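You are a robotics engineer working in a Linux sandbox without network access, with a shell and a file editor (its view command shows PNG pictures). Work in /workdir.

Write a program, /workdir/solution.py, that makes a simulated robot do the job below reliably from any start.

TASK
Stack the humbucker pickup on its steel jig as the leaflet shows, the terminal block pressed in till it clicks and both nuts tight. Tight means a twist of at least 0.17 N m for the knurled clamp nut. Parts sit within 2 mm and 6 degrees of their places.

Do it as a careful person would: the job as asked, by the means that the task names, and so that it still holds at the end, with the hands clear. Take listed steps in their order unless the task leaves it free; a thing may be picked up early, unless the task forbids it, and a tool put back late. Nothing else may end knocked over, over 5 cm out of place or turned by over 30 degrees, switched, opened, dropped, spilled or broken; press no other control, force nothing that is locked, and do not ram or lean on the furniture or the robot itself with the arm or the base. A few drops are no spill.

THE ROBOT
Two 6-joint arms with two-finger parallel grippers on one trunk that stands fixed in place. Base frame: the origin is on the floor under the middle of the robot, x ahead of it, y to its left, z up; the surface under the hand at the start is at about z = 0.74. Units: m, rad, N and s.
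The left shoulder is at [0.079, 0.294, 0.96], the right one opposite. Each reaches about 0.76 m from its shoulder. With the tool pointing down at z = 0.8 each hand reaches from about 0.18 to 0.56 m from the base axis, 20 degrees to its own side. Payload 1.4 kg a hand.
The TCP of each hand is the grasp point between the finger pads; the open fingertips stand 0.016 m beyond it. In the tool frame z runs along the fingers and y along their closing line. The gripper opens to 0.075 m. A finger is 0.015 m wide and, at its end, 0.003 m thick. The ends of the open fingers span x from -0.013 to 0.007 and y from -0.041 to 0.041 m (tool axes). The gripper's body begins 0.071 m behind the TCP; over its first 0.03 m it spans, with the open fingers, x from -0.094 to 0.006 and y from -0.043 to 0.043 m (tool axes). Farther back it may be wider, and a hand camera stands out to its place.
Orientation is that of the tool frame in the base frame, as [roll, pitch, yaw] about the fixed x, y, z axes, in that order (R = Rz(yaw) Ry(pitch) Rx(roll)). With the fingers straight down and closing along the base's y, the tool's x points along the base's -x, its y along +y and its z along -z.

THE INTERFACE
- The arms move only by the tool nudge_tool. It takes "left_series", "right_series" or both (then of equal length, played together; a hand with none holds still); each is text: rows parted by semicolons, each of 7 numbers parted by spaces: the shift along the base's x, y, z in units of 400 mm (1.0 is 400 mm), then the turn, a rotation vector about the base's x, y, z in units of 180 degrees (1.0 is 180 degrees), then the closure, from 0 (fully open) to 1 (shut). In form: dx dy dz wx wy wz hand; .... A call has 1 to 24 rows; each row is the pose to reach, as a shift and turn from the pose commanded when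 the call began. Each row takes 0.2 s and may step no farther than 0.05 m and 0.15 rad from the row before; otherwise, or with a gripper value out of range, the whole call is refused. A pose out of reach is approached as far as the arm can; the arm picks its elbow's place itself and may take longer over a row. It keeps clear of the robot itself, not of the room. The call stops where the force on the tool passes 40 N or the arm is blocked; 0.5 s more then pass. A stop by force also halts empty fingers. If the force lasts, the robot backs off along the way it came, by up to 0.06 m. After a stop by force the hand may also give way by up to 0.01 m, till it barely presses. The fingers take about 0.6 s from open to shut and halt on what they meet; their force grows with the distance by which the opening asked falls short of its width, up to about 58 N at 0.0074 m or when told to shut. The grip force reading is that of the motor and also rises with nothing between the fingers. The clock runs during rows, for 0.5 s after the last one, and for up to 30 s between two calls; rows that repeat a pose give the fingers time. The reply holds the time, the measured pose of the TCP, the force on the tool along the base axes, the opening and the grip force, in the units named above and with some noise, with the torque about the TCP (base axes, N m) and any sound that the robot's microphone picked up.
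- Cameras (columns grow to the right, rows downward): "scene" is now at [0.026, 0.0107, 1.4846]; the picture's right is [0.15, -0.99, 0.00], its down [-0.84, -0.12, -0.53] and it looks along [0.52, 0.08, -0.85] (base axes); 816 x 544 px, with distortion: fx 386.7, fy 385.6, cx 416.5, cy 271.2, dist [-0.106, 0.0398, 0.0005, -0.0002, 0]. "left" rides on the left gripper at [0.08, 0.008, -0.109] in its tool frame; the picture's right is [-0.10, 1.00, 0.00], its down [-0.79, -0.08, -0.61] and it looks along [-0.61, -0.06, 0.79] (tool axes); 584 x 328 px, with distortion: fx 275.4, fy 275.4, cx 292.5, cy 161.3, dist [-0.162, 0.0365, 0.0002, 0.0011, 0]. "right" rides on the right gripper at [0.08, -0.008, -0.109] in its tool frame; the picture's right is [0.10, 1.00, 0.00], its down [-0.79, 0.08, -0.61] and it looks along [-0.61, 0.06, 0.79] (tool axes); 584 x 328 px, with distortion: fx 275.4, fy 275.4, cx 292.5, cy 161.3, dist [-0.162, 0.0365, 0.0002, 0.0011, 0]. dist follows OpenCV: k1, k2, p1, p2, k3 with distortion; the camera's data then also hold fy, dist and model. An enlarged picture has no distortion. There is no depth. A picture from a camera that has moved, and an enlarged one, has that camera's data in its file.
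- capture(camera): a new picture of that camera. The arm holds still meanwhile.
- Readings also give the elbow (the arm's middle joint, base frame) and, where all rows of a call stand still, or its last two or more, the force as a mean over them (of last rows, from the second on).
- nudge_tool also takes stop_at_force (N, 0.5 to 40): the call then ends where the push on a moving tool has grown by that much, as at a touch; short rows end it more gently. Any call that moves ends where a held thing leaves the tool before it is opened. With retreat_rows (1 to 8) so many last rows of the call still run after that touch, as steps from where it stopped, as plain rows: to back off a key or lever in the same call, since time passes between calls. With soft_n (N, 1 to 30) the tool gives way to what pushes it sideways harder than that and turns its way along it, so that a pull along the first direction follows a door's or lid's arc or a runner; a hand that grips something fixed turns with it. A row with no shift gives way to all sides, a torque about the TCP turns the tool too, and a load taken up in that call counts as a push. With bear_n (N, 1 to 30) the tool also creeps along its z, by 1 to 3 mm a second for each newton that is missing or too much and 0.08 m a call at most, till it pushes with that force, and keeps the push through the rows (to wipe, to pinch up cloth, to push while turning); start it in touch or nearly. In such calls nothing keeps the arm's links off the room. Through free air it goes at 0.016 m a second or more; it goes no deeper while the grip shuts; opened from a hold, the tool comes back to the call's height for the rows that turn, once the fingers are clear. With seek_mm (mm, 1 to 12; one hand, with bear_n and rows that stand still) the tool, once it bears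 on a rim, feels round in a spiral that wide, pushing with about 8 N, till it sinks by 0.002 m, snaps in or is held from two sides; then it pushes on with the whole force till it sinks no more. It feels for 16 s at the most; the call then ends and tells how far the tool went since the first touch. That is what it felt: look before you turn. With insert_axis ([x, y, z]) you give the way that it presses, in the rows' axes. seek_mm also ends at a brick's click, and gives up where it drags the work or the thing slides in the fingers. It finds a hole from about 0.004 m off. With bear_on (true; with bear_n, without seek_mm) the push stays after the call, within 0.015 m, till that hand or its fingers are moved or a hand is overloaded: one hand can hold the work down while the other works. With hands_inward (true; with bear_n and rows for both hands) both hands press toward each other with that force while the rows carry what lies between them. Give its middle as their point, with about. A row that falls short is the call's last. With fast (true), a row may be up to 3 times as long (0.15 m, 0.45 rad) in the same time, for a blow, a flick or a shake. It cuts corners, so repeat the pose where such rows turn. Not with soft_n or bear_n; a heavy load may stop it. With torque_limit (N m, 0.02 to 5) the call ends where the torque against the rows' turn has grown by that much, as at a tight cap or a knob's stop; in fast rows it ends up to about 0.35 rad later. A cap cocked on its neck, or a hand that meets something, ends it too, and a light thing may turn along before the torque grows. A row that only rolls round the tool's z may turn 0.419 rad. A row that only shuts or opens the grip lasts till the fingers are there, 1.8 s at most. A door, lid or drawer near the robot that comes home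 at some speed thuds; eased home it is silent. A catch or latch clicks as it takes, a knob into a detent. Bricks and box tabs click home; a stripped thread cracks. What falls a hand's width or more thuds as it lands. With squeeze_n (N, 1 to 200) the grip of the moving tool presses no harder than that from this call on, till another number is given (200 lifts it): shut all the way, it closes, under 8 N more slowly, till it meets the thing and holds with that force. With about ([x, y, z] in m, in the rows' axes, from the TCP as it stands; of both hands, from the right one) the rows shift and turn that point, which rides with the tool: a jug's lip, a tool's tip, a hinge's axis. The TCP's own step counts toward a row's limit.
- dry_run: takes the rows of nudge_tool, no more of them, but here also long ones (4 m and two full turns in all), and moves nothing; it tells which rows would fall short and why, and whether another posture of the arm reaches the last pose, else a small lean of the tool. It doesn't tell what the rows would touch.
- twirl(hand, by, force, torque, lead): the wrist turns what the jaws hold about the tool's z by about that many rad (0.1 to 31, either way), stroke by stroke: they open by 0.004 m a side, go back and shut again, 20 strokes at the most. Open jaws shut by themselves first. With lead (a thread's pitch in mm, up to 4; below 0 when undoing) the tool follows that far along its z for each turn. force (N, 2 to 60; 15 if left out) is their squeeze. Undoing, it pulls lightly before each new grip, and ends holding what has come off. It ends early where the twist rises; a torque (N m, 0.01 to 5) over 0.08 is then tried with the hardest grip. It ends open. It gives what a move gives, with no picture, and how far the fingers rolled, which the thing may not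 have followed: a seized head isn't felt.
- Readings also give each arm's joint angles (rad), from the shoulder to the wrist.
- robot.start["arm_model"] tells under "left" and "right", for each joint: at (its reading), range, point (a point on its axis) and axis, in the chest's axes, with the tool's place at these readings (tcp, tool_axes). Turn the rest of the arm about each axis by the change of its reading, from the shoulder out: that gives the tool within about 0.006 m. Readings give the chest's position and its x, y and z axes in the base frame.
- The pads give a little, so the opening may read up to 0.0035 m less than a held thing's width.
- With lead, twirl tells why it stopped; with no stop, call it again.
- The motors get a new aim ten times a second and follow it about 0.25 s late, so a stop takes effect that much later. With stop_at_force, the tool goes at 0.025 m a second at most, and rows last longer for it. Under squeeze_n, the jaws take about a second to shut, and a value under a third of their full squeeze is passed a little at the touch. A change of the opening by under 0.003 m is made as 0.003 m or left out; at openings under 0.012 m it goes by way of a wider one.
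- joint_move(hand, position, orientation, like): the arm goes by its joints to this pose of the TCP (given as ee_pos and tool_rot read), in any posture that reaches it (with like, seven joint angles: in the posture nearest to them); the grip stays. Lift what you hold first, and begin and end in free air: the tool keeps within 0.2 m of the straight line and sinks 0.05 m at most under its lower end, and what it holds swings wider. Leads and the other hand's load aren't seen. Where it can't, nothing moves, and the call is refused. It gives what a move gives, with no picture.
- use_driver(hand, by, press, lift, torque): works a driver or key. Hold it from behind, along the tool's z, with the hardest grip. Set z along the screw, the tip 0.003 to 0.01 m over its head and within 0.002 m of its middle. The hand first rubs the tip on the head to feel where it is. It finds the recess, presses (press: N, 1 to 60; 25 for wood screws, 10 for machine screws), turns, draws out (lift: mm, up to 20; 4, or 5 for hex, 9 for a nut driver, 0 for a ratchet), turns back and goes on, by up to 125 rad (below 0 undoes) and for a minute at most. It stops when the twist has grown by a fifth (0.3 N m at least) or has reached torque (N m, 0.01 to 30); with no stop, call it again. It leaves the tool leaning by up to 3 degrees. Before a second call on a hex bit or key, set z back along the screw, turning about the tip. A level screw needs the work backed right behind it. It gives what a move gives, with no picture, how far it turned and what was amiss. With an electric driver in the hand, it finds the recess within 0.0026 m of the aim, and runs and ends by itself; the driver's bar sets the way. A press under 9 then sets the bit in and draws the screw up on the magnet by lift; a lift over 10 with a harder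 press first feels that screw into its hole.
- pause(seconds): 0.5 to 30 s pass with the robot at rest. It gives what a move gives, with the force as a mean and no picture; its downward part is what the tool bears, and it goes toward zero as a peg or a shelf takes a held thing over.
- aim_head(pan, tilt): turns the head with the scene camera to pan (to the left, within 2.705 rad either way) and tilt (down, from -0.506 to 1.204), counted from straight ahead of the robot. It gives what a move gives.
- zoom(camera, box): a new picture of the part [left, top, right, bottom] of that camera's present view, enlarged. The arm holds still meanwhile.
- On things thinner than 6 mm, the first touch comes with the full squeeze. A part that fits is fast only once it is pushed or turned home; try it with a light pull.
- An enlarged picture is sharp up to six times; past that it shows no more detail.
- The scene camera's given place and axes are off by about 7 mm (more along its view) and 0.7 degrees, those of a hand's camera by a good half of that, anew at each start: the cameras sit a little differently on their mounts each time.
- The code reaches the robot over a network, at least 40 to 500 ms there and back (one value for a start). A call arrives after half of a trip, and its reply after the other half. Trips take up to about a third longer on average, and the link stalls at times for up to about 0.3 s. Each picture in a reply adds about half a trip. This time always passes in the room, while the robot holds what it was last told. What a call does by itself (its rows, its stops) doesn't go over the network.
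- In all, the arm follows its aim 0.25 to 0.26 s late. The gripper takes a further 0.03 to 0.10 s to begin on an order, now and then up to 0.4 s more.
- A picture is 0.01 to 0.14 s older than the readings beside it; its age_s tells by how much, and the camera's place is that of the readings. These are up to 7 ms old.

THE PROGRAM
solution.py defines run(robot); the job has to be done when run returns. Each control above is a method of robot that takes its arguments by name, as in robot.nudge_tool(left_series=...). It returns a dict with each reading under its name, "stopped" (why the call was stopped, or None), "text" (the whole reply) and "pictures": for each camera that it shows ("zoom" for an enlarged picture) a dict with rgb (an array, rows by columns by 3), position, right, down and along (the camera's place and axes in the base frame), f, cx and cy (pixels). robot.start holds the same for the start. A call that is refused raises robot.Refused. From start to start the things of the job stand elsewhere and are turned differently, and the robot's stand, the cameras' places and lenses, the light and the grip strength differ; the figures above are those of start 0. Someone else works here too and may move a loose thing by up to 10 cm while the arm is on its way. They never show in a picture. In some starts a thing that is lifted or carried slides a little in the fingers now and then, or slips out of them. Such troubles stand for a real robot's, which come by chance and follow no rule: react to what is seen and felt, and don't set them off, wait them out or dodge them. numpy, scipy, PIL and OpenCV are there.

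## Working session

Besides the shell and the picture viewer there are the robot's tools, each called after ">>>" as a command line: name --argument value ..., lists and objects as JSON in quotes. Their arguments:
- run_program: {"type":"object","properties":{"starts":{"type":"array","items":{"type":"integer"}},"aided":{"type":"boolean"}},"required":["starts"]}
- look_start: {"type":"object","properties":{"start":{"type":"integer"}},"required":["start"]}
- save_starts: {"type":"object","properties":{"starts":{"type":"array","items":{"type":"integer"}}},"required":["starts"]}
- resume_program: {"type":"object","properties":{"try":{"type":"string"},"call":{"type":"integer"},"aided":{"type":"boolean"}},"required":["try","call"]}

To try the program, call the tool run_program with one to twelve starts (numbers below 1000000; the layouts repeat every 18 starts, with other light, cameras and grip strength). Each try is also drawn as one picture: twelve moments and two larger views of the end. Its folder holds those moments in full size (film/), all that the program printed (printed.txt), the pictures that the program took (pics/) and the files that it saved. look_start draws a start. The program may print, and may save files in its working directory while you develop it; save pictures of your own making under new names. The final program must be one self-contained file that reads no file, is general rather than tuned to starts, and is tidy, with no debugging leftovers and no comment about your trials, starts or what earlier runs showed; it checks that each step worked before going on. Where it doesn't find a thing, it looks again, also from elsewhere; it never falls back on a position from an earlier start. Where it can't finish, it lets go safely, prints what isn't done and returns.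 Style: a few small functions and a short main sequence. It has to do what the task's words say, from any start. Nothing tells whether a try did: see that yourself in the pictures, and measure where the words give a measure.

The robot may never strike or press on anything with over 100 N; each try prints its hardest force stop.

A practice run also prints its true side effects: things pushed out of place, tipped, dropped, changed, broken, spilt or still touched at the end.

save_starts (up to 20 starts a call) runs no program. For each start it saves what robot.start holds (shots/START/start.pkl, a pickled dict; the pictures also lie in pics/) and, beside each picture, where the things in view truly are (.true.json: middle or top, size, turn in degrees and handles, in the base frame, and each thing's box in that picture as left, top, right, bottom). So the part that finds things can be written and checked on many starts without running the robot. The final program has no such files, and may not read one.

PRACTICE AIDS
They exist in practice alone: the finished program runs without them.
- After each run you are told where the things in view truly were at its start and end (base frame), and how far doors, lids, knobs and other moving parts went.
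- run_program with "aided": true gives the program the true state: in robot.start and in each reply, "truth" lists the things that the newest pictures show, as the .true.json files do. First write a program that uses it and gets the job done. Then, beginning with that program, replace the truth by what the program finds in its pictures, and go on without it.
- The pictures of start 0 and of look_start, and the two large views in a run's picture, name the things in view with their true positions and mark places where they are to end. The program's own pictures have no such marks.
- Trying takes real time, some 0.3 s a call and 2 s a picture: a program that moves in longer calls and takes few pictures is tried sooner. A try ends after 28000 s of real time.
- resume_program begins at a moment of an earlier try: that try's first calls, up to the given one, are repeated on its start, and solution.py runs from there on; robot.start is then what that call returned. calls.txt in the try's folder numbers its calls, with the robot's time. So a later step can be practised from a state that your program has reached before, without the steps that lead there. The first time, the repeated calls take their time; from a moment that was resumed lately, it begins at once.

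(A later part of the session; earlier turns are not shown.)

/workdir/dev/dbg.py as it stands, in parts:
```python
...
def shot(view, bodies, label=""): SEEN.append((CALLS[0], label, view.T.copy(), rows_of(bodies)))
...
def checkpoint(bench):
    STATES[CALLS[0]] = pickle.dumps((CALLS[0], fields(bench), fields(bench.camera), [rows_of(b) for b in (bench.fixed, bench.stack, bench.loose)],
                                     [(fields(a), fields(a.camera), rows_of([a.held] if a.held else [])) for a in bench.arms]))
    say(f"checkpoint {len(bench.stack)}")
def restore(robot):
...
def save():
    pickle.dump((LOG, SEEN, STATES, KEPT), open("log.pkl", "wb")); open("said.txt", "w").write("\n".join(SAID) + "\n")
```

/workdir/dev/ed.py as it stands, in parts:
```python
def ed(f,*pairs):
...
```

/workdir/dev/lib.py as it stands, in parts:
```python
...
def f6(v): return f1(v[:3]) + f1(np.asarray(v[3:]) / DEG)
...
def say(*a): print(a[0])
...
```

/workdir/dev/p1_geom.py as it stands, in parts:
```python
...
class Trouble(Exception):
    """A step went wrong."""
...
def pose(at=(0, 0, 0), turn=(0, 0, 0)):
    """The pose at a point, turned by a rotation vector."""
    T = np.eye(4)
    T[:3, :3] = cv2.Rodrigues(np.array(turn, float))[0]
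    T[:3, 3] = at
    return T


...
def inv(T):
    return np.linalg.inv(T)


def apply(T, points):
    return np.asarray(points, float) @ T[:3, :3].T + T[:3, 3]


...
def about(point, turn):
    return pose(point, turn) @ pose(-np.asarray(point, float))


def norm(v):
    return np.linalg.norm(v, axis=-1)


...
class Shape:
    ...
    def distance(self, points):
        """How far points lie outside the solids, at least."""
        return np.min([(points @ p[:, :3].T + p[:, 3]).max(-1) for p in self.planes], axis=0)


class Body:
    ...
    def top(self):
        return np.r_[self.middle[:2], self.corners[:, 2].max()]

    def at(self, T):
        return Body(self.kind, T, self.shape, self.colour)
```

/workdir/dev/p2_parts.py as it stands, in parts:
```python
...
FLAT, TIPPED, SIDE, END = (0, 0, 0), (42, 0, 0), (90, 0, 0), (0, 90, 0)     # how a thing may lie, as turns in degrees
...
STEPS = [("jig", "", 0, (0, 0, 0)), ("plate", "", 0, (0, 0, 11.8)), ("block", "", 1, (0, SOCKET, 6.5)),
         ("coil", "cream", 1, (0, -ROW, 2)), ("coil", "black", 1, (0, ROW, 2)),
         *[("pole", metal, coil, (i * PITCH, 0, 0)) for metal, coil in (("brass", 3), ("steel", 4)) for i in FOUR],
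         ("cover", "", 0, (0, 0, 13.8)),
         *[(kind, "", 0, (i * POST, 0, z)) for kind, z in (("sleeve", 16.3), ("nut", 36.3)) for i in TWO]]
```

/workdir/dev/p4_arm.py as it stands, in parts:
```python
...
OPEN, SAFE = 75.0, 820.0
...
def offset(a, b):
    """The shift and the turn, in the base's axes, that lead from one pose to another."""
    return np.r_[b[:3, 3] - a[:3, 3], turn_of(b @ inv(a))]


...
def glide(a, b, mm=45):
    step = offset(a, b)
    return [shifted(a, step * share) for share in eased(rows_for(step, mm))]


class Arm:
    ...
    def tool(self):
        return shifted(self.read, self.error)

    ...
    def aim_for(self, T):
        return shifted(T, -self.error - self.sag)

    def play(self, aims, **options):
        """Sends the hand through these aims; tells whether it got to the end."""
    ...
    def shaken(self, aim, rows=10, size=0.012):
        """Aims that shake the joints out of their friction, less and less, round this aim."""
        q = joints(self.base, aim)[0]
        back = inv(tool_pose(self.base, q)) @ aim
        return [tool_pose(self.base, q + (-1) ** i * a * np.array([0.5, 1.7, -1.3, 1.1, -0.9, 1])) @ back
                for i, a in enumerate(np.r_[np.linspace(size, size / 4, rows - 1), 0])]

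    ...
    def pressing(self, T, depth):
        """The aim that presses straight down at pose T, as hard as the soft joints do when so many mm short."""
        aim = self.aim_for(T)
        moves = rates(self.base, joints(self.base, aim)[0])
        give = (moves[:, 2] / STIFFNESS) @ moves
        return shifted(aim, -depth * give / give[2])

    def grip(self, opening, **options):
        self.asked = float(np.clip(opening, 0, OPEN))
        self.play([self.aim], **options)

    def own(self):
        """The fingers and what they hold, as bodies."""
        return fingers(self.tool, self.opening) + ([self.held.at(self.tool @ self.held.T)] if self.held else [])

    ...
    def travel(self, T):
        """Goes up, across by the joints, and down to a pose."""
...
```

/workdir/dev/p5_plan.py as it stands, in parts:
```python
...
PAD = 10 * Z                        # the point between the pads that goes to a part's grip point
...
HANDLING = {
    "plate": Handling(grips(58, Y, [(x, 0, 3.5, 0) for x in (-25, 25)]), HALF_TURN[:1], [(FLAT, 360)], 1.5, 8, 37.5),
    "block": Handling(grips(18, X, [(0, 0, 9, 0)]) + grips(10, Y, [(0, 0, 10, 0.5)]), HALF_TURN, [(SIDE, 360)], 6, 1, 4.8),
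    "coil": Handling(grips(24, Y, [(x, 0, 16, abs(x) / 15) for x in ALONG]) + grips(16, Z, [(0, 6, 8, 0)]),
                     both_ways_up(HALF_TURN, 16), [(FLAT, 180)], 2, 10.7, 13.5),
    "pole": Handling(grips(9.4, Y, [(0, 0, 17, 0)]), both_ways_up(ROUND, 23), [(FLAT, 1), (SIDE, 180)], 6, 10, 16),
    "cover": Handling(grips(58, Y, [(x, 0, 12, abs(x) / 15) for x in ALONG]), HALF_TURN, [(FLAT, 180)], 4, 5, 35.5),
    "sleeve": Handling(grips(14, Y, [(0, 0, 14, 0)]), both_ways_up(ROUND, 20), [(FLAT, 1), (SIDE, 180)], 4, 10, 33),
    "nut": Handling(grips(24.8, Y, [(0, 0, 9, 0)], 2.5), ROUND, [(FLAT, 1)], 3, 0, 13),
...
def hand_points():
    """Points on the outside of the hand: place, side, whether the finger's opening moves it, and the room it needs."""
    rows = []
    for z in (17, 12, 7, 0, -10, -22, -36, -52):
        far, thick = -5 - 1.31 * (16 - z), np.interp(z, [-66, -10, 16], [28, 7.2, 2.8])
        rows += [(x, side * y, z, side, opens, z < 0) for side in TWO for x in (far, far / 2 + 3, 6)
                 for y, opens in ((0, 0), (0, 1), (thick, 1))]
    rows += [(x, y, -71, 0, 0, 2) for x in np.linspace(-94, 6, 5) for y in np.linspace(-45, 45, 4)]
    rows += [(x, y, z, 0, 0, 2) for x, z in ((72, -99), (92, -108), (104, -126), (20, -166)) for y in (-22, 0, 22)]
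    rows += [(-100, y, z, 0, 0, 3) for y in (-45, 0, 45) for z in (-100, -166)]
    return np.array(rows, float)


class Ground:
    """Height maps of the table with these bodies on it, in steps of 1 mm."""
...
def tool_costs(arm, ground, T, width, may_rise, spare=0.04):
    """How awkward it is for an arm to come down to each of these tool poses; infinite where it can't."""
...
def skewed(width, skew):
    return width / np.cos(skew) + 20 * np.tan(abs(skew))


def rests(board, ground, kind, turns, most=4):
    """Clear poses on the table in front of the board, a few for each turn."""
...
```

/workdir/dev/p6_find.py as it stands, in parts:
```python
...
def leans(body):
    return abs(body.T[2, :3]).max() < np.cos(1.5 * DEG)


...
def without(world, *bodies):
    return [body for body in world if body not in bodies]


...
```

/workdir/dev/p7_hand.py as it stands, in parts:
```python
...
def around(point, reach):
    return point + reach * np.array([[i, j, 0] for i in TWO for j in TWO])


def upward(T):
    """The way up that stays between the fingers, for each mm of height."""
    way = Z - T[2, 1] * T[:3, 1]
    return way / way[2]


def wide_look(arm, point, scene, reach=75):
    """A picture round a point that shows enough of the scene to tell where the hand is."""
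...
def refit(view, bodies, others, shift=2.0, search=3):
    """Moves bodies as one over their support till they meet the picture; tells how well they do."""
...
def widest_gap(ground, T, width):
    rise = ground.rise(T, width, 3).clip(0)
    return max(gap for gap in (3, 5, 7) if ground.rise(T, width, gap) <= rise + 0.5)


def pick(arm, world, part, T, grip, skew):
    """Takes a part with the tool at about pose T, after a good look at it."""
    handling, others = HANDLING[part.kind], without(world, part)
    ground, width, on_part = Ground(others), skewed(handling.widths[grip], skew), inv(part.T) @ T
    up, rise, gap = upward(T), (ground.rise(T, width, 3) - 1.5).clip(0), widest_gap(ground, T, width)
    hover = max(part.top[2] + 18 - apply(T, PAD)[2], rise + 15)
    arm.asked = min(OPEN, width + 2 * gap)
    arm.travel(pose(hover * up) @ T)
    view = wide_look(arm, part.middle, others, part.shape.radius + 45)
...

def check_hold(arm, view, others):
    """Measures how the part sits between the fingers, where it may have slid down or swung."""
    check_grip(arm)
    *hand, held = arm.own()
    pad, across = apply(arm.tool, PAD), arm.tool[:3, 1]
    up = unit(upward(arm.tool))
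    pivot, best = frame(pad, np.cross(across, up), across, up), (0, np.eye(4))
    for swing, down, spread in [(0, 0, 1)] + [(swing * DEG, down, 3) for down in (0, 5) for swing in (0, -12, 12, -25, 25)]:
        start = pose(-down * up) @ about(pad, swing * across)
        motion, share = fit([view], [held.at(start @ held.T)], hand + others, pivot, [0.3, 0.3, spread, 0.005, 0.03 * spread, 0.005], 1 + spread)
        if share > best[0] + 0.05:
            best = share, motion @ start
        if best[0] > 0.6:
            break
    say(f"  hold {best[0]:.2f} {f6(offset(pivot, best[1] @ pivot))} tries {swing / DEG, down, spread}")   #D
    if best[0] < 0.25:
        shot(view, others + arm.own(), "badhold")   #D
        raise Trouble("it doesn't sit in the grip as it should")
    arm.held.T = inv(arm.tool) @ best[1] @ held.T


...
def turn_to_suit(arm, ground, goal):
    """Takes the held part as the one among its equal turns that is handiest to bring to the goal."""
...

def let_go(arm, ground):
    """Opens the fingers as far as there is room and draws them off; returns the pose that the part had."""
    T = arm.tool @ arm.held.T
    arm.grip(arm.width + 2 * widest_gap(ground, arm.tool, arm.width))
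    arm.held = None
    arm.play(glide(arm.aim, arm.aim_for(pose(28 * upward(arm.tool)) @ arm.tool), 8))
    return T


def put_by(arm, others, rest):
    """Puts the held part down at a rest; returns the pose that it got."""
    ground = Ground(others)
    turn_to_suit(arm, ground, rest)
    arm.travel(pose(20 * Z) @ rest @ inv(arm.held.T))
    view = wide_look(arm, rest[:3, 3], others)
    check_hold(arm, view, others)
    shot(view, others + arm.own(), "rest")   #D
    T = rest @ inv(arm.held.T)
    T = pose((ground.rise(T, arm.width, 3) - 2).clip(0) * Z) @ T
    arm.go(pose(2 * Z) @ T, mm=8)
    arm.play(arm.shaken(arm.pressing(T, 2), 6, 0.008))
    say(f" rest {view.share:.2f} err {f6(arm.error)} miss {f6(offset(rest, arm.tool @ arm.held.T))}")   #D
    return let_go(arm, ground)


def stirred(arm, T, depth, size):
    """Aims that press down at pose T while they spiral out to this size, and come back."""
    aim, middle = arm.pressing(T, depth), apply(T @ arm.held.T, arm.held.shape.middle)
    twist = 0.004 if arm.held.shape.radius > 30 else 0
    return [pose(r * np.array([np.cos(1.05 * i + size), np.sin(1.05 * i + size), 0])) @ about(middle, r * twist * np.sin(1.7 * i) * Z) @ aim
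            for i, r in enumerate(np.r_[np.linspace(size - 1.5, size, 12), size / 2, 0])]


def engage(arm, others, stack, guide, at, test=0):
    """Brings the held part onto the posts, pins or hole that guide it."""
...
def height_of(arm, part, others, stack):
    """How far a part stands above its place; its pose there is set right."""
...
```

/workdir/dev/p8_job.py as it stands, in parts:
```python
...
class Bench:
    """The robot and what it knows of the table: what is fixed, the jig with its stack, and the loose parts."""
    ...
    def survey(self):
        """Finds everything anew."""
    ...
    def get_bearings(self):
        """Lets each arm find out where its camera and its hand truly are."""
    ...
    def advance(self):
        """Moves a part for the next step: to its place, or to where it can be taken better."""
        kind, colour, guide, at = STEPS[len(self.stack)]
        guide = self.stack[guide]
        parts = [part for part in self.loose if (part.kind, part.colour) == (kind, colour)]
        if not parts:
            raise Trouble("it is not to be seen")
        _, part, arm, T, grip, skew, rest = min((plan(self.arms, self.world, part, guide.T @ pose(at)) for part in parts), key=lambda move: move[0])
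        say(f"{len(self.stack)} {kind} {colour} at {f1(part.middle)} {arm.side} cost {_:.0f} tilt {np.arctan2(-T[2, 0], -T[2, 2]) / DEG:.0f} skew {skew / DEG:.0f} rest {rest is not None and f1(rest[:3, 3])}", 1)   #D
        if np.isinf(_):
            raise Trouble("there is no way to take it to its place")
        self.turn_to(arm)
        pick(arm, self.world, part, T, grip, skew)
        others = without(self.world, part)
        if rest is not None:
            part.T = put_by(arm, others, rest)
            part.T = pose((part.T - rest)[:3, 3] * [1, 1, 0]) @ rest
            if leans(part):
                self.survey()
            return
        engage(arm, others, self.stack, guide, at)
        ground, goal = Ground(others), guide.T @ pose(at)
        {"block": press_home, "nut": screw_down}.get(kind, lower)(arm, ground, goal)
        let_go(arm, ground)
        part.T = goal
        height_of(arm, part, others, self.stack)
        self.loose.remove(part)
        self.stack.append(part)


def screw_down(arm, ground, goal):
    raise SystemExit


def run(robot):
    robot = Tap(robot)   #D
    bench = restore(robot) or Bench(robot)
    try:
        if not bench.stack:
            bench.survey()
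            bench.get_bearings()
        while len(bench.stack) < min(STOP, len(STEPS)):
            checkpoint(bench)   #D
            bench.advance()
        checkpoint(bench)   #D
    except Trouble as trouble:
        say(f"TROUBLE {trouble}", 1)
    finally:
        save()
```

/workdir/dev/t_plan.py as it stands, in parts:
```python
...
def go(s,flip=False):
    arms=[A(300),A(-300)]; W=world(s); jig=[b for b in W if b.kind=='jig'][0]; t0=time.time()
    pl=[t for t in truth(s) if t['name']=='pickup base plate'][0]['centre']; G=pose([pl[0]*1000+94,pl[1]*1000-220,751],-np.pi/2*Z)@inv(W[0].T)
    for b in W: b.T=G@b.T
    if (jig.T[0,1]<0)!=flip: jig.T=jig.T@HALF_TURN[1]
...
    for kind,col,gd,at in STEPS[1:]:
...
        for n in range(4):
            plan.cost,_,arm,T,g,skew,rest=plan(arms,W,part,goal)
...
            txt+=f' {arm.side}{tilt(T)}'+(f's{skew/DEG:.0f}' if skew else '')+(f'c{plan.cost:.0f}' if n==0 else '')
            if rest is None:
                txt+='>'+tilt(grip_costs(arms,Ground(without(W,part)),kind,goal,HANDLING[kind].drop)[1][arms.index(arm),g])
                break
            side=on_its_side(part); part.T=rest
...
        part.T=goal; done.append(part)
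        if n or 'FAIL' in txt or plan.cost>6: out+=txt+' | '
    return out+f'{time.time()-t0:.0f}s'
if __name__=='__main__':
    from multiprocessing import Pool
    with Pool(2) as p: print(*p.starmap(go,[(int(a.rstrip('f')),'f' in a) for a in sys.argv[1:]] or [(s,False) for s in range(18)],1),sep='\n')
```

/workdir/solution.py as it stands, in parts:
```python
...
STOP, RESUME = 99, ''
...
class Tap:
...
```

```bash
cd /workdir/dev; cat p6_find.py; cat dbg.py build.py ed.py show.py calls.py lib.py
```

```text
# ---------------------------------------------------------------- finding the things

FIXED = {"tray": (212.8, -76.9, 0), "holder": (-120.1, 75.6, 0), "riser": (-220, -84, 0)}     # on the board, in its axes
MAT_COLOUR = np.array([0.415, 0.61, 0.535])
GRAIN, WAYS = 0.45, 8                # mm a pixel of the view from above, and how many directions of edges are told apart

# For each kind: its colours, and how it may lie, each way with the range of turns that look different.
LOOKS = {
    "jig": (["grey"], [(FLAT, 180)]),
    "plate": (["red"], [(FLAT, 360)]),
    "cover": (["teal"], [(FLAT, 180)]),
    "coil": (["grey", "copper", "glare"], [(FLAT, 180), (SIDE, 180), ((20, 0, 0), 360), ((42, 0, 0), 360), ((0, 10, 0), 360)]),
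    "block": (["yellow"], [(SIDE, 360), (END, 360), (FLAT, 180), ((180, 0, 0), 180)]),
    "nut": (["dark"], [(FLAT, 1)]),
    "sleeve": (["grey"], [(FLAT, 1), (SIDE, 180)]),
    "pole": (["grey", "brass", "glare"], [(FLAT, 1), (SIDE, 180), ((25, 0, 0), 360)]),
}


def colours_of(rgb):
    r, g, b = np.moveaxis(cv2.blur(rgb, (3, 3)) / np.float32(215), -1, 0) + 0.03
    grey = (r > 0.8 * g) & (r < 1.17 * g) & (b > 0.78 * g) & (b < 1.35 * g)
    return {"grey": grey, "dark": grey & (g < 0.55), "glare": (r > 1.05) & (g > 0.9), "red": (r > 1.55 * g) & (b > 0.7 * g),
            "teal": (g > 1.9 * r) & (b > 0.95 * g), "yellow": (b < 0.55 * g) & (r < 1.35 * g) & (r > 0.95 * g),
            "copper": (r > 1.3 * g) & (b < 0.7 * g), "brass": (b < 0.55 * g) & (r > 0.8 * g)}


def green(rgb):
    r, g, b = np.moveaxis(cv2.GaussianBlur(rgb, (0, 0), 1.5).astype(np.float32), -1, 0)
    return (g > 1.2 * r) & (g < 1.9 * r) & (g > 1.07 * b) & (g < 1.7 * b) & (g > 30)


def square(width):
    return np.ones((width, width), np.uint8)


def largest(mask, opening):
    """The hull of the largest patch of a mask, without what is thinner than the opening."""
    solid = np.zeros(mask.shape, np.uint8)
    cv2.drawContours(solid, cv2.findContours(mask.astype(np.uint8), cv2.RETR_EXTERNAL, cv2.CHAIN_APPROX_SIMPLE)[0], -1, 1, -1)
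    patches = cv2.findContours(cv2.morphologyEx(solid, cv2.MORPH_OPEN, square(opening)), cv2.RETR_EXTERNAL, cv2.CHAIN_APPROX_SIMPLE)[0]
    return cv2.convexHull(max(patches, key=cv2.contourArea))[:, 0] if patches else []


def way_of(normals):
    return (np.arctan2(normals[:, 1], normals[:, 0]) * WAYS / np.pi).round().astype(int) % WAYS


def leans(body):
    return abs(body.T[2, :3]).max() < np.cos(1.5 * DEG)


class Overview(View):
    """Pictures from one eye, joined into one that looks straight down, with the edges that nothing explains yet."""

    def __init__(self, views, middle, size=(540, 900)):
        eye, shape = views[0].eye, (np.array(size) / GRAIN).astype(int)
        self.T, self.f = frame(eye, -Y, -X, -Z), (eye[2] - MAT) / GRAIN
        self.centre = shape[::-1] / 2 + (middle - eye)[1::-1] / GRAIN
        corners = np.float32([[0, 0], [0, 1], [1, 0], [1, 1]] * shape[::-1])
        total, weights = np.zeros((*shape, 3), np.float32), np.full((*shape, 1), 1e-6, np.float32)
        for view in views:
            warp = cv2.getPerspectiveTransform(view.project(self.on_level(corners, MAT)).astype(np.float32), corners)
            inside = np.minimum(*np.meshgrid(*(np.minimum(np.arange(n), np.arange(n)[::-1]) for n in view.size)))
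            rgb, weight = (cv2.warpPerspective(image.astype(np.float32), warp, tuple(shape[::-1])) for image in (view.rgb, inside))
            both = (weight > 2) & (weights[..., 0] > 2)
            gain = np.median((total / weights)[both] / (rgb[both] + 1e-3), axis=0) if both.any() else 1
            total += gain * rgb * weight[..., None]
            weights += weight[..., None]
        rgb = np.where(weights > 0.5, total / weights, total.sum((0, 1)) / weights.sum())
        white = np.median(rgb[green(rgb)], axis=0) / MAT_COLOUR
        super().__init__({"rgb": (215 * rgb / white).clip(0, 255).astype(np.uint8), "f": self.f,
                          "cx": self.centre[0], "cy": self.centre[1]}, self.T)
        gx, gy = self.gx[::2, ::2], self.gy[::2, ::2]
        across = [norm(gx * np.cos(a) + gy * np.sin(a)) for a in (np.arange(WAYS, dtype=np.float32) * np.pi / WAYS)]
        self.edges = np.array([self.belief((across[i] - 0.8 * across[i - WAYS // 2]).clip(0)) for i in range(WAYS)])
        self.bare = cv2.erode((weights[..., 0] > 0.5).astype(np.uint8), square(9))
        self.free = np.repeat(self.bare[None, ::2, ::2], WAYS, 0)
        self.colours = colours_of(self.rgb)

    def cover(self, body, solids=slice(None), ring=False):
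        """The pixels that some of a body's solids cover, or those in a ring round them, as an index."""
        pixels = (self.project(body.corners)[:, None] + [[-5], [5]]).reshape(-1, 2).clip(0, self.size - 1).astype(int)
        low, label = pixels.min(0), np.zeros(np.ptp(pixels, axis=0)[::-1] + 1, np.uint8)
        parts = [apply(body.T, corners) for corners in body.shape.solids]
        for i in np.argsort([-norm(part.mean(0) - self.eye) for part in parts]):
            hull = cv2.convexHull((self.project(parts[i]) - low).round().astype(np.int32))
            cv2.fillConvexPoly(label, hull, int(i in range(len(parts))[solids]))
        rows, columns = np.nonzero(cv2.dilate(label, square(7)) - label if ring else label)
        return rows + low[1], columns + low[0]

    def explain(self, body, others):
        """Takes a body's edges off the maps, and all of it where nothing could lie on it."""
        _, pixels, normals = outline(self, [body], others, 5000)
        taken = np.zeros_like(self.bare)
        taken[self.cover(body, {"board": slice(0), "tray": slice(0), "riser": slice(0), "jig": slice(1, None)}.get(body.kind, slice(None)))] = 1
        for corners, _ in body.shape.rims:
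            cv2.fillConvexPoly(taken, self.project(apply(body.T, corners)).astype(np.int32), 1)
        self.bare &= 1 - cv2.dilate(taken, square(3))
        for way, free in enumerate(self.free):
            line = np.zeros_like(free)
            line[tuple((pixels[(way_of(normals) - way + 1) % WAYS < 3] / 2).round().astype(int).T[::-1])] = 1
            free &= (1 - cv2.dilate(line, square(3))) & self.bare[::2, ::2]

    def guesses(self, kind, most):
        """Rough poses at which the free edges and the colours look most like a thing of this kind."""
        shape, (colours, ways) = SHAPES[kind], LOOKS[kind]
        slack = int(np.clip(shape.radius / 18, 1, 4))
        edges = np.array([cv2.dilate(e, square(2 * slack + 1)) for e in self.edges * self.free])
        width = int(min(np.ptp(shape.corners, axis=0)[:2]) / GRAIN / 2)
        seeds = cv2.blur(np.float32(np.any([self.colours[c][::2, ::2] for c in colours], 0) * self.bare[::2, ::2]), (width, width)) > 0.45
        seeds &= cv2.blur(edges.mean(0), (int(shape.radius / GRAIN),) * 2) > 0.05
        step = slack + (slack > 1)
        seeds = np.argwhere(seeds[::step, ::step]) * step
        tiles, found = (seeds // 80) @ [100, 1], []
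        for here in (seeds[tiles == tile] for tile in np.unique(tiles)):
            origin = 2 * here.mean(0)[::-1]
            for lie, yaw in ((lie, yaw) for lie, span in ways for yaw in np.arange(0, span * DEG, min(0.27, 2 * slack / shape.radius))):
                turn = pose(turn=yaw * Z) @ pose(turn=np.array(lie) * DEG)
                _, pixels, normals = outline(self, [self.placed(kind, turn, origin)], most=60)
                at = (here[:, None] + ((pixels - origin)[:, ::-1] / 2).round().astype(int)).clip(0, np.array(edges.shape[1:]) - 1)
                score = edges[way_of(normals), at[..., 0], at[..., 1]].sum(1) / max(len(pixels), 20)
                while score.max() > 0.35:
                    found.append((score.max(), lie, turn, here[score.argmax()]))
                    score *= norm(here - found[-1][-1]) > 0.6 * shape.radius
        chosen = []
        for _, lie, turn, at in sorted(found, key=lambda guess: -guess[0]):
            same = [norm(at - there) < 0.6 * shape.radius for other, _, there in chosen if other == lie]
            if len(same) < most and sum(same) < (1 if len(ways) < 4 else 2):
                chosen.append((lie, turn, at))
        return [self.placed(kind, turn, 2 * at[::-1]) for _, turn, at in chosen]

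    def placed(self, kind, turn, pixel):
        """A body on the level of the mat, turned so, with the middle of its top at this pixel."""
        body = Body(kind, turn)
        return body.at(pose(self.on_level(pixel, MAT + np.ptp(body.corners[:, 2])) - body.top) @ turn)

    def score(self, body, others):
        """How well the picture bears a body out, from 0 to 1."""
        _, pixels, normals = outline(self, [body], others)
        shown = body
        if body.kind == "pole":     # its sides mirror what it stands on
            shown = Body("top", np.eye(4), Shape([body.corners[body.corners[:, 2] > body.top[2] - 4]], step=99))
        cover = self.cover(shown)
        if len(pixels) < 30 or not len(cover[0]):
            return 0
        columns, rows = (pixels / 2).round().astype(int).T
        edges = np.minimum(support(self, pixels, normals, 0.022), 0.7 + self.free[way_of(normals), rows, columns]).mean()
        inside, outside = (np.any([self.colours[colour][at] for colour in LOOKS[body.kind][0]], axis=0).mean()
                           for at in (cover, self.cover(body, ring=True)))
        return edges * min(1, inside / 0.75) * max(0.6, 1 - outside) * min(1, 0.3 + self.bare[cover].mean()) - 0.06 * leans(body)

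    def colour(self, body):
        if body.kind == "pole":
            return "brass" if self.colours["brass"][self.cover(body)].mean() > 0.2 else "steel"
        if body.kind == "coil":
            red, _, blue = np.median(self.rgb[self.cover(body, slice(2))], axis=0)
            body.val = (red - blue) / 100   #D
            return "cream" if red - blue > 12 and red > 70 or red > 170 else "black"
        return ""


def settle(body, eye, ground):
    """Slides a body along its line of sight till it rests on the ground."""
    ray = (eye - body.middle) / (eye - body.middle)[2]
    low = body.T[2, 3] if body.kind == "jig" else body.corners[:, 2].min()
    level = MAT if body.kind == "jig" or not leans(body) and ground.height(body.middle + (MAT - low) * ray) > MAT - 0.5 else TABLE
    lifts = level - low + np.arange(0, 0.1 if body.kind == "jig" else 40, 0.25)
    points = apply(body.T, body.shape.points[::3])
    tried = points + unit(body.middle - points) * [2.5, 2.5, 0] + lifts[:, None, None] * ray
    sunk = (ground.height(tried) - tried[..., 2]).max(1)
    first = np.argmax(sunk < 0.7)
    return body.at(pose((lifts[first] + (first > 0) * sunk[first].clip(0)) * ray) @ body.T)


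def refine(view, body, others, ground, shift=3.0):
    """The body as it meets the view while resting on the ground: level and, where the ground is uneven, leaning."""
    body, fits = settle(body, view.eye, ground), []
    uneven = np.ptp(ground.height(np.vstack([body.corners, body.middle]), 1)) > 3
    for lean in [1e-3] * (not leans(body)) + [0.2] * int(uneven):
        for search in (0, body.shape.radius / 5, 0)[:2 + (lean > 0.1)]:
            motion, _ = fit([view], [body], others, pose(body.middle), [shift, shift, 0.05, lean, lean, 0.15], search * (lean > 0.1), (7, 4, 3))
            body = settle(body.at(motion @ body.T), view.eye, ground)
        fits.append(body)
    return fits


def near(bodies, body, reach=40):
    return [other for other in without(bodies, body)
            if other.shape.distance(apply(inv(other.T), body.middle)) < body.shape.radius + reach]


def without(world, *bodies):
    return [body for body in world if body not in bodies]


def find_board(view):
    """The board with what is built on it; the view's pose is set right by it."""
    patch = largest(green(view.rgb), 5)
    if not len(patch):
        return []
    corners = view.on_level(cv2.boxPoints(cv2.minAreaRect(patch)), MAT)
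    along = unit(max(corners[1] - corners[0], corners[2] - corners[1], key=norm))
    along *= -np.sign(along[1])
    T = frame(corners.mean(0), along, np.cross(Z, along), Z)
    bodies = [Body("board", T)] + [Body(kind, T @ pose(at)) for kind, at in FIXED.items()]
    mat = cv2.fillConvexPoly(np.zeros_like(view.rgb), patch, (255, 255, 255))
    mask = View({"rgb": mat, "f": view.f, "cx": view.centre[0], "cy": view.centre[1]}, view.T)
    given, spread = view.T, [8, 8, 8, 0.015, 0.015, 0.015]
    view.T = inv(fit([mask], [Body("mat", T)], [], T, spread, 0, (20, 10, 5, 3))[0]) @ view.T
    motion, share = fit([view], bodies[:3], [], T, spread, 0, (4, 3, 3))
    found = inv(motion) @ view.T
    back = offset(found, given)
    back = pose(back[:3] * [1, 1, 0]) @ about(found[:3, 3], back[5] * Z)
    view.T = back @ found
    return [body.at(back @ body.T) for body in bodies if share > 0.3]


def find_leaflet(view, board):
    """A wall where the leaflet stands, behind the board."""
    mask = (view.colours["grey"] & ~view.colours["dark"]).astype(np.uint8)
    mask[view.cover(board)] = mask[int(view.project(board.middle)[1]):] = 0
    mask = cv2.morphologyEx(mask, cv2.MORPH_CLOSE, square(7))
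    mask[:12] = cv2.morphologyEx(mask[:12].max(0, keepdims=True), cv2.MORPH_CLOSE, np.ones((1, 300), np.uint8))
    patch = largest(mask, 95)
    if not len(patch):
        return []
    foot = view.on_level(patch, TABLE)
    return [Body("leaflet", np.eye(4), Shape([np.vstack([foot, foot + [25, 0, 120]])], step=20))]


def find(view, world, kind, count):
    """Adds to the world the things of a kind that the view shows best, as many as are asked for at most."""
    ground, found = Ground(world), []
    bodies = [body for guess in view.guesses(kind, 2 + 2 * count) for body in refine(view, guess, near(world, guess), ground)]
    scores = [1.0] * len(bodies)
    while bodies and len(found) < count:
        scores = [view.score(body, near(world, body)) if not found or near([found[-1]], body, 5) or body is found[-1] else score
                  for body, score in zip(bodies, scores)]
        best = bodies[np.argmax(scores)]
        best.score = max(scores); best.second = sorted([s for s, b in zip(scores, bodies) if norm(b.middle - best.middle) > 6] + [0])[-1]
        if max(scores) < 0.22:
            break
        best.colour = view.colour(best)
        view.explain(best, near(world, best))
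        world.append(best)
        found.append(best)
    return found


# ---------------------------------------------------------------- development only
import pickle, os, base64, zlib, time
np.set_printoptions(suppress=True, precision=1, linewidth=220)
LOG, CALLS, SAID, STATES, KEPT, NOW = [], [0], [], {}, [], [0]
STOP, RESUME = %STOP%, %RESUME%
def f1(v): return "[" + " ".join(f"{x:.1f}" for x in v) + "]"
def f6(v): return f1(v[:3]) + f1(np.asarray(v[3:]) / DEG)
def say(text, loud=0):
    SAID.append(f"{CALLS[0]} {text}")
    if loud: print(SAID[-1] + (f" t{NOW[0]:.0f}" if text[0] != " " else ""))
class Tap:
    def __init__(self, robot): self.robot, self.start, self.Refused = robot, robot.start, robot.Refused
    def __getattr__(self, name):
        def call(**k):
            r = getattr(self.robot, name)(**k); CALLS[0] += 1; NOW[0] = r.get("t", NOW[0])
            LOG.append((name, k, {**r, "pictures": {c: {a: b for a, b in p.items() if a != "rgb"} for c, p in r.get("pictures", {}).items()}}))
            extra = [l for l in r["text"].split("\n") if l and not l.startswith(("left_", "right_", "chest", "head", "t:")) and "joints allow" not in l]
            if r.get("stopped") or any(w in r.get("text", "").lower() for w in ("sound", "heard", "click", "thud", "crack", "out of reach")):
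                say(f"  ! {r.get('stopped')} {extra}", 1)
            return r
        return call
SEEN = []
def rows_of(bodies): return [(b.kind, b.T.copy(), b.shape.solids if b.kind == "leaflet" else [k for k, v in FINGERS.items() if v is b.shape], b.colour) for b in bodies]
def bodies_of(rows): return [Body(k, T, Shape(s, step=20) if k == "leaflet" else FINGERS[s[0]] if s else None, c) for k, T, s, c in rows]
def shot(view, bodies, label=""): SEEN.append((CALLS[0], label, view.T.copy(), rows_of(bodies)))
def keep(view, bodies): KEPT.append((CALLS[0], cv2.imencode(".jpg", view.rgb)[1], view.f, view.centre, view.T, rows_of(bodies)))
def fields(thing): return {k: v for k, v in vars(thing).items() if k not in ("robot", "camera", "reply", "arms", "fixed", "stack", "loose", "held")}
def checkpoint(bench):
    STATES[CALLS[0]] = pickle.dumps((CALLS[0], fields(bench), fields(bench.camera), [rows_of(b) for b in (bench.fixed, bench.stack, bench.loose)],
                                     [(fields(a), fields(a.camera), rows_of([a.held] if a.held else [])) for a in bench.arms]))
    say(f"checkpoint {len(bench.stack)}")
def restore(robot):
    if not RESUME: return None
    def made(cls, d): thing = cls.__new__(cls); vars(thing).update(d, robot=robot); return thing
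    states = pickle.loads(zlib.decompress(base64.b64decode(RESUME)))
    CALLS[0], d, cam, groups, arms = pickle.loads(states[0]); LOG.extend([("old", {}, {})] * CALLS[0])
    bench = made(Bench, d); bench.camera = made(Camera, cam); bench.fixed, bench.stack, bench.loose = map(bodies_of, groups); bench.arms = []
    for d, cam, held in arms:
        arm = made(Arm, d); arm.camera, arm.held = made(Camera, cam), (bodies_of(held) + [None])[0]; bench.arms.append(arm)
    return bench
def save():
    pickle.dump((LOG, SEEN, STATES, KEPT), open("log.pkl", "wb")); open("said.txt", "w").write("\n".join(SAID) + "\n")
# build.py [final] [stop=N] [from=RUN:CALL] [extra pieces...]
import sys,pickle,glob,base64,zlib,re
args=sys.argv[1:]; opt=dict(a.split('=') for a in args if '=' in a); extra=[a for a in args if '=' not in a and a!='final']
src=''.join(open(f).read() for f in sorted(glob.glob('/workdir/dev/p[0-9]_*.py')))
if 'final' in args:
    src=''.join(l for l in src.splitlines(True) if not l.rstrip().endswith('#D'))
else:
    resume=''
    if 'from' in opt:
        r,n=opt['from'].split(':'); S=pickle.load(open(sorted(glob.glob(f'/workdir/runs/{r}*'))[0]+'/log.pkl','rb'))[2]
        resume=base64.b64encode(zlib.compress(pickle.dumps([S[int(n)]]))).decode()
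    src+=open('/workdir/dev/dbg.py').read().replace('%STOP%',opt.get('stop','99')).replace('%RESUME%',repr(resume))
    src+=''.join(open(f'/workdir/dev/{p}.py').read() for p in extra)
compile(src,'s','exec'); open('/workdir/solution.py','w').write(src); print(len(src.split('\n')),'lines')
def ed(f,*pairs):
    s=open(f'/workdir/dev/{f}.py').read()
    for a,b in zip(pairs[::2],pairs[1::2]):
        if isinstance(a,tuple):
            i=s.index(a[0]); j=s.index(a[1],i) if a[1] else len(s); s=s[:i]+b+s[j:]
        else:
            assert s.count(a)==1,(s.count(a),a); s=s.replace(a,b)
    open(f'/workdir/dev/{f}.py','w').write(s)
# show.py [x1.4] [raw] RUN sel sel.. RUN sel.. : overlays of the recorded looks
from lib import *
import sys,os; os.system("rm -f /tmp/a.png")
args=sys.argv[1:]; raw='raw' in args; args=[a for a in args if a!='raw']; k=1; groups=[]; ims=[]
for a in args:
    if a[0]=='x': k=float(a[1:])
    elif '_start' in a: groups.append((a,[]))
    else: groups[-1][1].append(a)
def want(n,label,args):
    for a in args:
        if '-' in a and a[0].isdigit():
            lo,hi=map(int,a.split('-'))
            if lo<=n<=hi: return True
        elif a==str(n) or (not a.isdigit() and a in label): return True
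    return not args
for r,sel in groups:
    d=rundir(r); LOG,SEEN,STATES,KEPT=pickle.load(open(d+'/log.pkl','rb'))
    for n,label,T,rows in {n:(n,l,T,r) for n,l,T,r in SEEN}.values():
        if not want(n,label,sel): continue
        v=View(picture(d,n,LOG),T); im=draw(v,[] if raw else bodies_of(rows),k=k)
        if im.shape[1]<600*k: im=np.ascontiguousarray(im[::-1,::-1])
        else: im=cv2.resize(im,None,fx=.715,fy=.715,interpolation=cv2.INTER_AREA)
        cv2.putText(im,f'{r[9:]}: {n} {label}',(4,14),0,.5,(255,255,0),1,cv2.LINE_AA); ims.append(im)
print(len(ims)); sheet(ims[:12],min(len(ims),3 if k==1 else 2 if k<2 else 1),'/tmp/a.png')
from lib import *
import sys
d=rundir(sys.argv[1]); LOG=pickle.load(open(d+'/log.pkl','rb'))[0]; a,b=map(int,sys.argv[2].split('-'))
for n in range(a,min(b,len(LOG))+1):
    name,k,r=LOG[n-1]
    if name!='nudge_tool': continue
    s='left' if 'left_series' in k else 'right'; last=np.array(k[s+'_series'].split(';')[-1].split(),float)
    print(n,s[0],f"{r['t']:.1f}",'cmd',f1(last[:3]*400),'pos',f1(1000*np.array(r[s+'_ee_pos'])),'F',r[s+'_contact_force'],'M',r[s+'_moment'],'q',np.round(r[s+'_joint angles'],2).tolist(),f"w{1000*r[s+'_gripper_width']:.1f}",r['stopped'] or '')
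import glob as _g
from util import *
for _f in sorted(_g.glob('/workdir/dev/p[0-9]_*.py')): exec(compile(open(_f).read(),_f,'exec'))
np.set_printoptions(suppress=True,precision=1,linewidth=220)
def f1(v): return "[" + " ".join(f"{x:.1f}" for x in v) + "]"
def f6(v): return f1(v[:3]) + f1(np.asarray(v[3:]) / DEG)
def draw(v,bodies,others=(),k=1,im=None):
    im=cv2.resize(v.rgb,None,fx=k,fy=k,interpolation=cv2.INTER_CUBIC) if im is None else im
    if not bodies: return im
    P,uv,n=outline(v,bodies,others,most=2500); s=support(v,uv,n)
    for (u,w),q in zip(uv,s): cv2.circle(im,(int(((u+.5)*k-.5)*16),int(((w+.5)*k-.5)*16)),6,(0,255,0) if q>.3 else (255,0,255),-1,cv2.LINE_AA,4)
    return im
def calib(vs,B):
    S=[b for b in B if b.kind in('jig','plate','cover')]; piv=pose([500,S[0].T[1,3],760])
    for srch,sp in((25,[15,15,5,.01,.01,.01]),(3,[15,15,15,.02,.02,.02]),(0,[15,15,15,.02,.02,.02])):
        M,sh=fit(vs,S,[],piv,sp,srch)
        for v in vs: v.T=inv(M)@v.T
    return sh
def rundir(r): return sorted(_g.glob(f'/workdir/runs/{r}*'),key=len)[0]
def picture(d,n,LOG):
    files=sorted([f for f in _g.glob(f'{d}/pics/*.png') if not f.split('/')[-1].startswith('000')],key=lambda f:int(f.split('/')[-1].split('_')[0]))
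    k=sum(1 for l in LOG[:n] if l[0] in('zoom','capture')); return load(files[k-1])
def bodies_of(rows): return [Body(k, T, Shape(s, step=20) if k == "leaflet" else FINGERS[s[0]] if s else None, c) for k, T, s, c in rows]
def say(*a): print(a[0])
def shot(*a): pass
```

```bash
cd /workdir/dev
cat > /tmp/e.py <<'E'
from ed import ed
ed('p5_plan',"for z in (17, 12, 7, 0, -10, -22, -36, -52):\n        far, thick = -5 - 1.31 * (16 - z)","for z in (16.5, 12, 7, 0, -10, -22, -36, -52):\n        far, thick = -9.5 - 1.24 * (16 - z)",
 "HALF_TURN, [(SIDE, 360)], 6, 1, 4.8)","HALF_TURN, [(SIDE, 360)], 7.5, 1, 4.8)",
 "[(FLAT, 1), (SIDE, 180)], 6, 10, 16)","[(FLAT, 1), (SIDE, 180)], 7.5, 10, 16)",
 "[(FLAT, 1), (SIDE, 180)], 4, 10, 33)","[(FLAT, 1), (SIDE, 180)], 5.5, 10, 33)")
ed('p7_hand',
("def pick(","def check_hold("),'''def touch_down(arm, ground, T, width, gap):
    """Lets the fingertips down on the ground, which tells their height better than a picture does."""
    arm.play(arm.shaken(arm.pressing(T, 7), 6))
    sunk, ray = ground.rise(arm.tool, width, gap) - 1.5, apply(arm.tool, PAD) - (arm.tool @ arm.mount)[:3, 3]
    say(f" touched {sunk:.1f}")   #D
    if abs(sunk) < 5.5:
        arm.error = arm.error + np.r_[ray * sunk / ray[2], 0, 0, 0]
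    arm.play([arm.aim_for(arm.tool)])


def pick(arm, world, part, T, grip, skew):
    """Takes a part with the tool at about pose T, after a good look at it."""
    handling, others = HANDLING[part.kind], without(world, part)
    ground, width, on_part = Ground(others), skewed(handling.widths[grip], skew), inv(part.T) @ T
    up, rise, gap = upward(T), ground.rise(T, width, 3) - 1, widest_gap(ground, T, width)
    hover = max(part.top[2] + 18 - apply(T, PAD)[2], rise + 15)
    arm.asked = min(OPEN, width + 2 * gap)
    arm.travel(pose(hover * up) @ T)
    view = wide_look(arm, part.middle, others, part.shape.radius + 45)
    room = np.clip(min(body.shape.distance(apply(inv(body.T), part.middle)) for body in others) - 10, 0, 14)
    tried = {search: part.at(part.T) for search in (4, 6 + room)}
    part.T = tried[max(tried, key=lambda search: refit(view, [tried[search]], others + arm.own(), 3, search))].T
    for attempt in range(6):
        was = part.T   #D
        share = refit(view, [part], others + arm.own(), 1, 2 * bool(attempt))
        goal = pose(max(rise, 0) * up) @ part.T @ on_part
        miss = offset(goal, arm.tool)
        shot(view, world + arm.own(), "pick"); say(f" pick {getattr(view, 'share', 0):.2f} {share:.2f} part {f6(offset(was, part.T))} err {f6(arm.error)} miss {f6(miss)}")   #D
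        if share < 0.3:
            raise Trouble("it is not where it was")
        if attempt and abs(miss[:3] @ goal[:3, 1]) < gap - 1 and norm(miss[:3] - miss[:3] @ goal[:3, 1] * goal[:3, 1]) < 1.5 + attempt / 2:
            break
        high = miss[2] > 4
        arm.go(goal, glide(arm.aim, arm.aim_for(pose(hover * up) @ goal), 15) if high else [], 8)
        if high and rise > -2:
            touch_down(arm, ground, goal, width, gap)
        view = arm.view(around(part.middle, part.shape.radius + 25))
    else:
        raise Trouble("the fingers don't get round it")
    pad, across = apply(inv(arm.tool) @ part.T @ on_part, PAD), pose(turn=-skew * Z)[:3, :3] @ goal[:3, 1] @ arm.tool[:3, :3]
    squared = pose(-pad[1] * Y) @ about(pad, Rotation.align_vectors([Y], [across])[0].as_rotvec())
    held, arm.width = part.at(squared @ inv(arm.tool) @ part.T), handling.widths[grip]
    arm.grip(0, squeeze_n=200)
    say(f" closed {arm.opening:.1f} of {arm.width} force {arm.reply[arm.side + '_grasp_force']} moved {f6(offset(goal, arm.tool))}")   #D
    check_grip(arm)
    arm.held = held
    arm.play(glide(arm.aim, pose(hover * up) @ arm.aim, 10))
    check_grip(arm)


def check_grip(arm):
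    if not -4.5 < arm.opening - arm.width < 2:
        raise Trouble("it is not in the grip as it should be")


''',
("def let_go(","def stirred("),'''def let_go(arm, ground):
    """Opens the fingers as far as there is room and draws them off."""
    width = max(arm.width, arm.opening)
    arm.grip(width + 2 * widest_gap(ground, arm.tool, width))
    arm.held = None
    arm.play(glide(arm.aim, arm.aim_for(pose(28 * upward(arm.tool)) @ arm.tool), 8))


def put_by(arm, others, rest, checked=True):
    """Puts the held part down at a rest; returns the pose that it got."""
    ground = Ground(others)
    turn_to_suit(arm, ground, rest)
    arm.travel(pose(20 * Z) @ rest @ inv(arm.held.T))
    if checked:
        view = wide_look(arm, rest[:3, 3], others)
        check_hold(arm, view, others)
        shot(view, others + arm.own(), "rest")   #D
    T = rest @ inv(arm.held.T)
    T = pose((ground.rise(T, arm.width, 3) - 2).clip(0) * Z) @ T
    arm.go(pose(2 * Z) @ T, mm=8)
    arm.play(arm.shaken(arm.pressing(T, 3), 6, 0.008))
    miss = offset(rest, arm.tool @ arm.held.T)
    say(f" rest err {f6(arm.error)} miss {f6(miss)}")   #D
    let_go(arm, ground)
    return pose(miss[:3] * [1, 1, 0]) @ rest


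''')
ed('p8_job',
("        if rest is not None:\n","def screw_down"),'''        if rest is None:
            self.fit_in(arm, part, guide, at)
        else:
            part.T = put_by(arm, without(self.world, part), rest)
            if leans(part):
                self.survey()

    def fit_in(self, arm, part, guide, at):
        """Puts the held part in its place, and sees that it is there."""
        others = without(self.world, part)
        try:
            engage(arm, others, self.stack, guide, at)
            {"block": press_home, "nut": screw_down}.get(part.kind, lower)(arm, Ground(others), guide.T @ pose(at))
        except Trouble:
            if arm.opening > 2:     # else it has slipped out, maybe into its place
                raise
        let_go(arm, Ground(others))
        part.T = guide.T @ pose(at)
        if height_of(arm, part, others, self.stack) > 3:
            raise Trouble("it stands too high")
        self.loose.remove(part)
        self.stack.append(part)

    def free_hands(self):
        """Puts down whatever is still held, and draws the hands off."""
        ground = Ground(self.world)
        for arm in self.arms:
            if arm.held and arm.opening > 2:
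                handling = HANDLING[arm.held.kind]
                poses = rests(self.fixed[0], ground, arm.held.kind, handling.rests)
                costs = [tool_costs(arm, ground, T @ handling.equal @ inv(arm.held.T), arm.width, handling.drop + 6).min() for T in poses]
                put_by(arm, self.world, poses[np.argmin(costs)], False)
            elif not arm.parked:
                let_go(arm, ground)


''',
("def run(",None),'''def run(robot):
    robot = Tap(robot)   #D
    bench = restore(robot) or Bench(robot)
    troubles = 0
    try:
        if not bench.stack:
            bench.survey()
            bench.get_bearings()
        while len(bench.stack) < min(STOP, len(STEPS)) and troubles < 4:
            checkpoint(bench)   #D
            try:
                bench.advance()
            except Trouble as trouble:
                say(f"TROUBLE {trouble}", 1)
                troubles += 1
                bench.free_hands()
                bench.survey()
        checkpoint(bench)   #D
    except Trouble as trouble:
        say(f"TROUBLE {trouble}", 1)
    finally:
        save()
''')
E
python /tmp/e.py; export OMP_NUM_THREADS=1 OPENBLAS_NUM_THREADS=1; cat t_plan.py; time python t_plan.py 0 2 5 9 2>&1 | tail -40
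```

```text
from lib import *
import sys,time
class A:
    parked=False
    def __init__(s,y): s.base=np.array([60,y,960.]); s.side='L' if y>0 else 'R'
    def margin(s,T): return joints(s.base,T)[1]
def world(s):
    return [Body(k,T,Shape(c,step=20)) if k=='leaflet' else Body(k,T,colour=c) for k,T,c in pickle.load(open(f'/workdir/dev/worlds/w{s}.pkl','rb'))]
def tilt(T): return f'{np.arctan2(-T[2,0],-T[2,2])/DEG:.0f}'+(f'/{np.arcsin(T[2,1])/DEG:.0f}' if abs(T[2,1])>.1 else '')
def cost(arms,W,b,goal):
    return plan(arms,W,b,goal)[0]
def go(s,flip=False):
    arms=[A(300),A(-300)]; W=world(s); jig=[b for b in W if b.kind=='jig'][0]; t0=time.time()
    pl=[t for t in truth(s) if t['name']=='pickup base plate'][0]['centre']; G=pose([pl[0]*1000+94,pl[1]*1000-220,751],-np.pi/2*Z)@inv(W[0].T)
    for b in W: b.T=G@b.T
    if (jig.T[0,1]<0)!=flip: jig.T=jig.T@HALF_TURN[1]
    done=[jig]; out=f'{s}{"f" if flip else ""}: '
    for kind,col,gd,at in STEPS[1:]:
        goal=done[gd].T@pose(at); part=min([b for b in W if b.kind==kind and b.colour==col and b not in done],key=lambda b:cost(arms,W,b,goal)); txt=kind[:2]+col[:1]
        for n in range(4):
            plan.cost,_,arm,T,g,skew,rest=plan(arms,W,part,goal)
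            if np.isinf(plan.cost): txt+=f' FAIL{f1(part.middle)}{f1(part.T[:3,0])}'; break
            txt+=f' {arm.side}{tilt(T)}'+(f's{skew/DEG:.0f}' if skew else '')+(f'c{plan.cost:.0f}' if n==0 else '')
            if rest is None:
                txt+='>'+tilt(grip_costs(arms,Ground(without(W,part)),kind,goal,HANDLING[kind].drop)[1][arms.index(arm),g])
                break
            side=on_its_side(part); part.T=rest
            if side: part.T=about(part.middle,-part.T[:3,0]*42*DEG)@part.T; part.T[2,3]+=740-part.corners[:,2].min(); txt+='T'
        part.T=goal; done.append(part)
        if n or 'FAIL' in txt or plan.cost>6: out+=txt+' | '
    return out+f'{time.time()-t0:.0f}s'
if __name__=='__main__':
    from multiprocessing import Pool
    with Pool(2) as p: print(*p.starmap(go,[(int(a.rstrip('f')),'f' in a) for a in sys.argv[1:]] or [(s,False) for s in range(18)],1),sep='\n')
0: bl L30c18 L-35>55 | pos R50c10>-40 | 16s
2: bl R30c20 L-35>55 | 13s
5: bl L15c15 L-35>55 | pob R-35c9>55 | 11s
9: bl R-25c23 R-30>60 | pob R-34c8>45 | pob R50c15 R0>-0 | 19sTraceback (most recent call last):
  File "/tmp/e.py", line 1, in <module>
    from ed import ed
ModuleNotFoundError: No module named 'ed'

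real	0m36.735s
user	0m55.686s
sys	0m2.346s
```

```bash
cd /workdir/dev; export OMP_NUM_THREADS=1 OPENBLAS_NUM_THREADS=1 PYTHONPATH=/workdir/dev; python /tmp/e.py && time python t_plan.py 2>&1 | tail -40 && python build.py stop=16
```

```text
Traceback (most recent call last):
  File "/workdir/dev/t_plan.py", line 1, in <module>
    from lib import *
  File "/workdir/dev/lib.py", line 2, in <module>
    from util import *
  File "/workdir/dev/util.py", line 1, in <module>
    import json,glob,pickle,numpy as np,cv2
ModuleNotFoundError: No module named 'cv2'
1454 lines
real	0m0.129s
user	0m0.110s
sys	0m0.009s
```

```bash
cd /workdir/dev; export OMP_NUM_THREADS=1 OPENBLAS_NUM_THREADS=1; time python t_plan.py 2>&1 | tail -40 && python build.py stop=16
```

```text
0: bl L30c18 L-35>55 | pos R50c16 L10>10 | 19s
1: bl L40c20 L-35>55 | coc L-15s-20c15 L5>5 | pos R51c16 L10>10 | 19s
2: bl L35c20 R-35>55 | 12s
3: bl L40s20c25 L-35>55 | coc L60c13>60 | pob R50c15 L-0>0 | pob R50c15 L-0>0 | pob R50c15 R-0>-0 | 30s
4: bl L10c16 L-35>55 | pos R50c16 L15>15 | co R50c10>50 | nu R52c8>52 | 19s
5: bl L15c16 L-35>55 | pob R-35c10>55 | 13s
6: bl L10c16 L-35>55 | pob R50c15 R-0>-0 | pos L50c15 L10>10 | 29s
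7: bl L25c18 L-35>55 | coc L45s-35c33T L5>5 | cob L10/-37c11>10 | pob R50c15 L-0>0 | pob L50c15 L0>0 | pos L50c15 L10>10 | co L50c9>50 | 37s
8: bl L0c16 L-35>56 | pob R51c15 L-0>0 | 21s
9: bl R-25c24 R-30>60 | pob R-29c8>50 | pob R50c15 R0>-0 | 20s
10: bl R45s-20c27 L-35>54 | pos R-35c10>55 | 13s
11: bl L10c15 L-30>60 | cob L45/13c11>55 | pos L50c15 L-0>0 | 19s
12: bl L-10c18 L-30>62 | coc L40c23T L5>7 | 13s
13: bl R40c20 L-35>55 | coc L-15s20c15 L5>5 | pos R-35c10>55 | pos L-30c11>60 | co R35c9>35 | 18s
14: bl L10c15 L-35>55 | coc L40c6>40 | pob R-35c10>55 | pob R-35c13>55 | co L55c11>55 | nu L50c7>50 | 20s
15: bl L0c16 L-30>60 | coc L45s-35c33T L5>5 | pob R50c17 L0>0 | pos R50c17 L0>0 | 26s
16: bl L5c15 L-35>55 | coc L29c6>40 | 11s
17: bl L-0c15 R-30>60 | 12s
1454 lines
real	2m56.926s
user	5m25.476s
sys	0m9.442s
```

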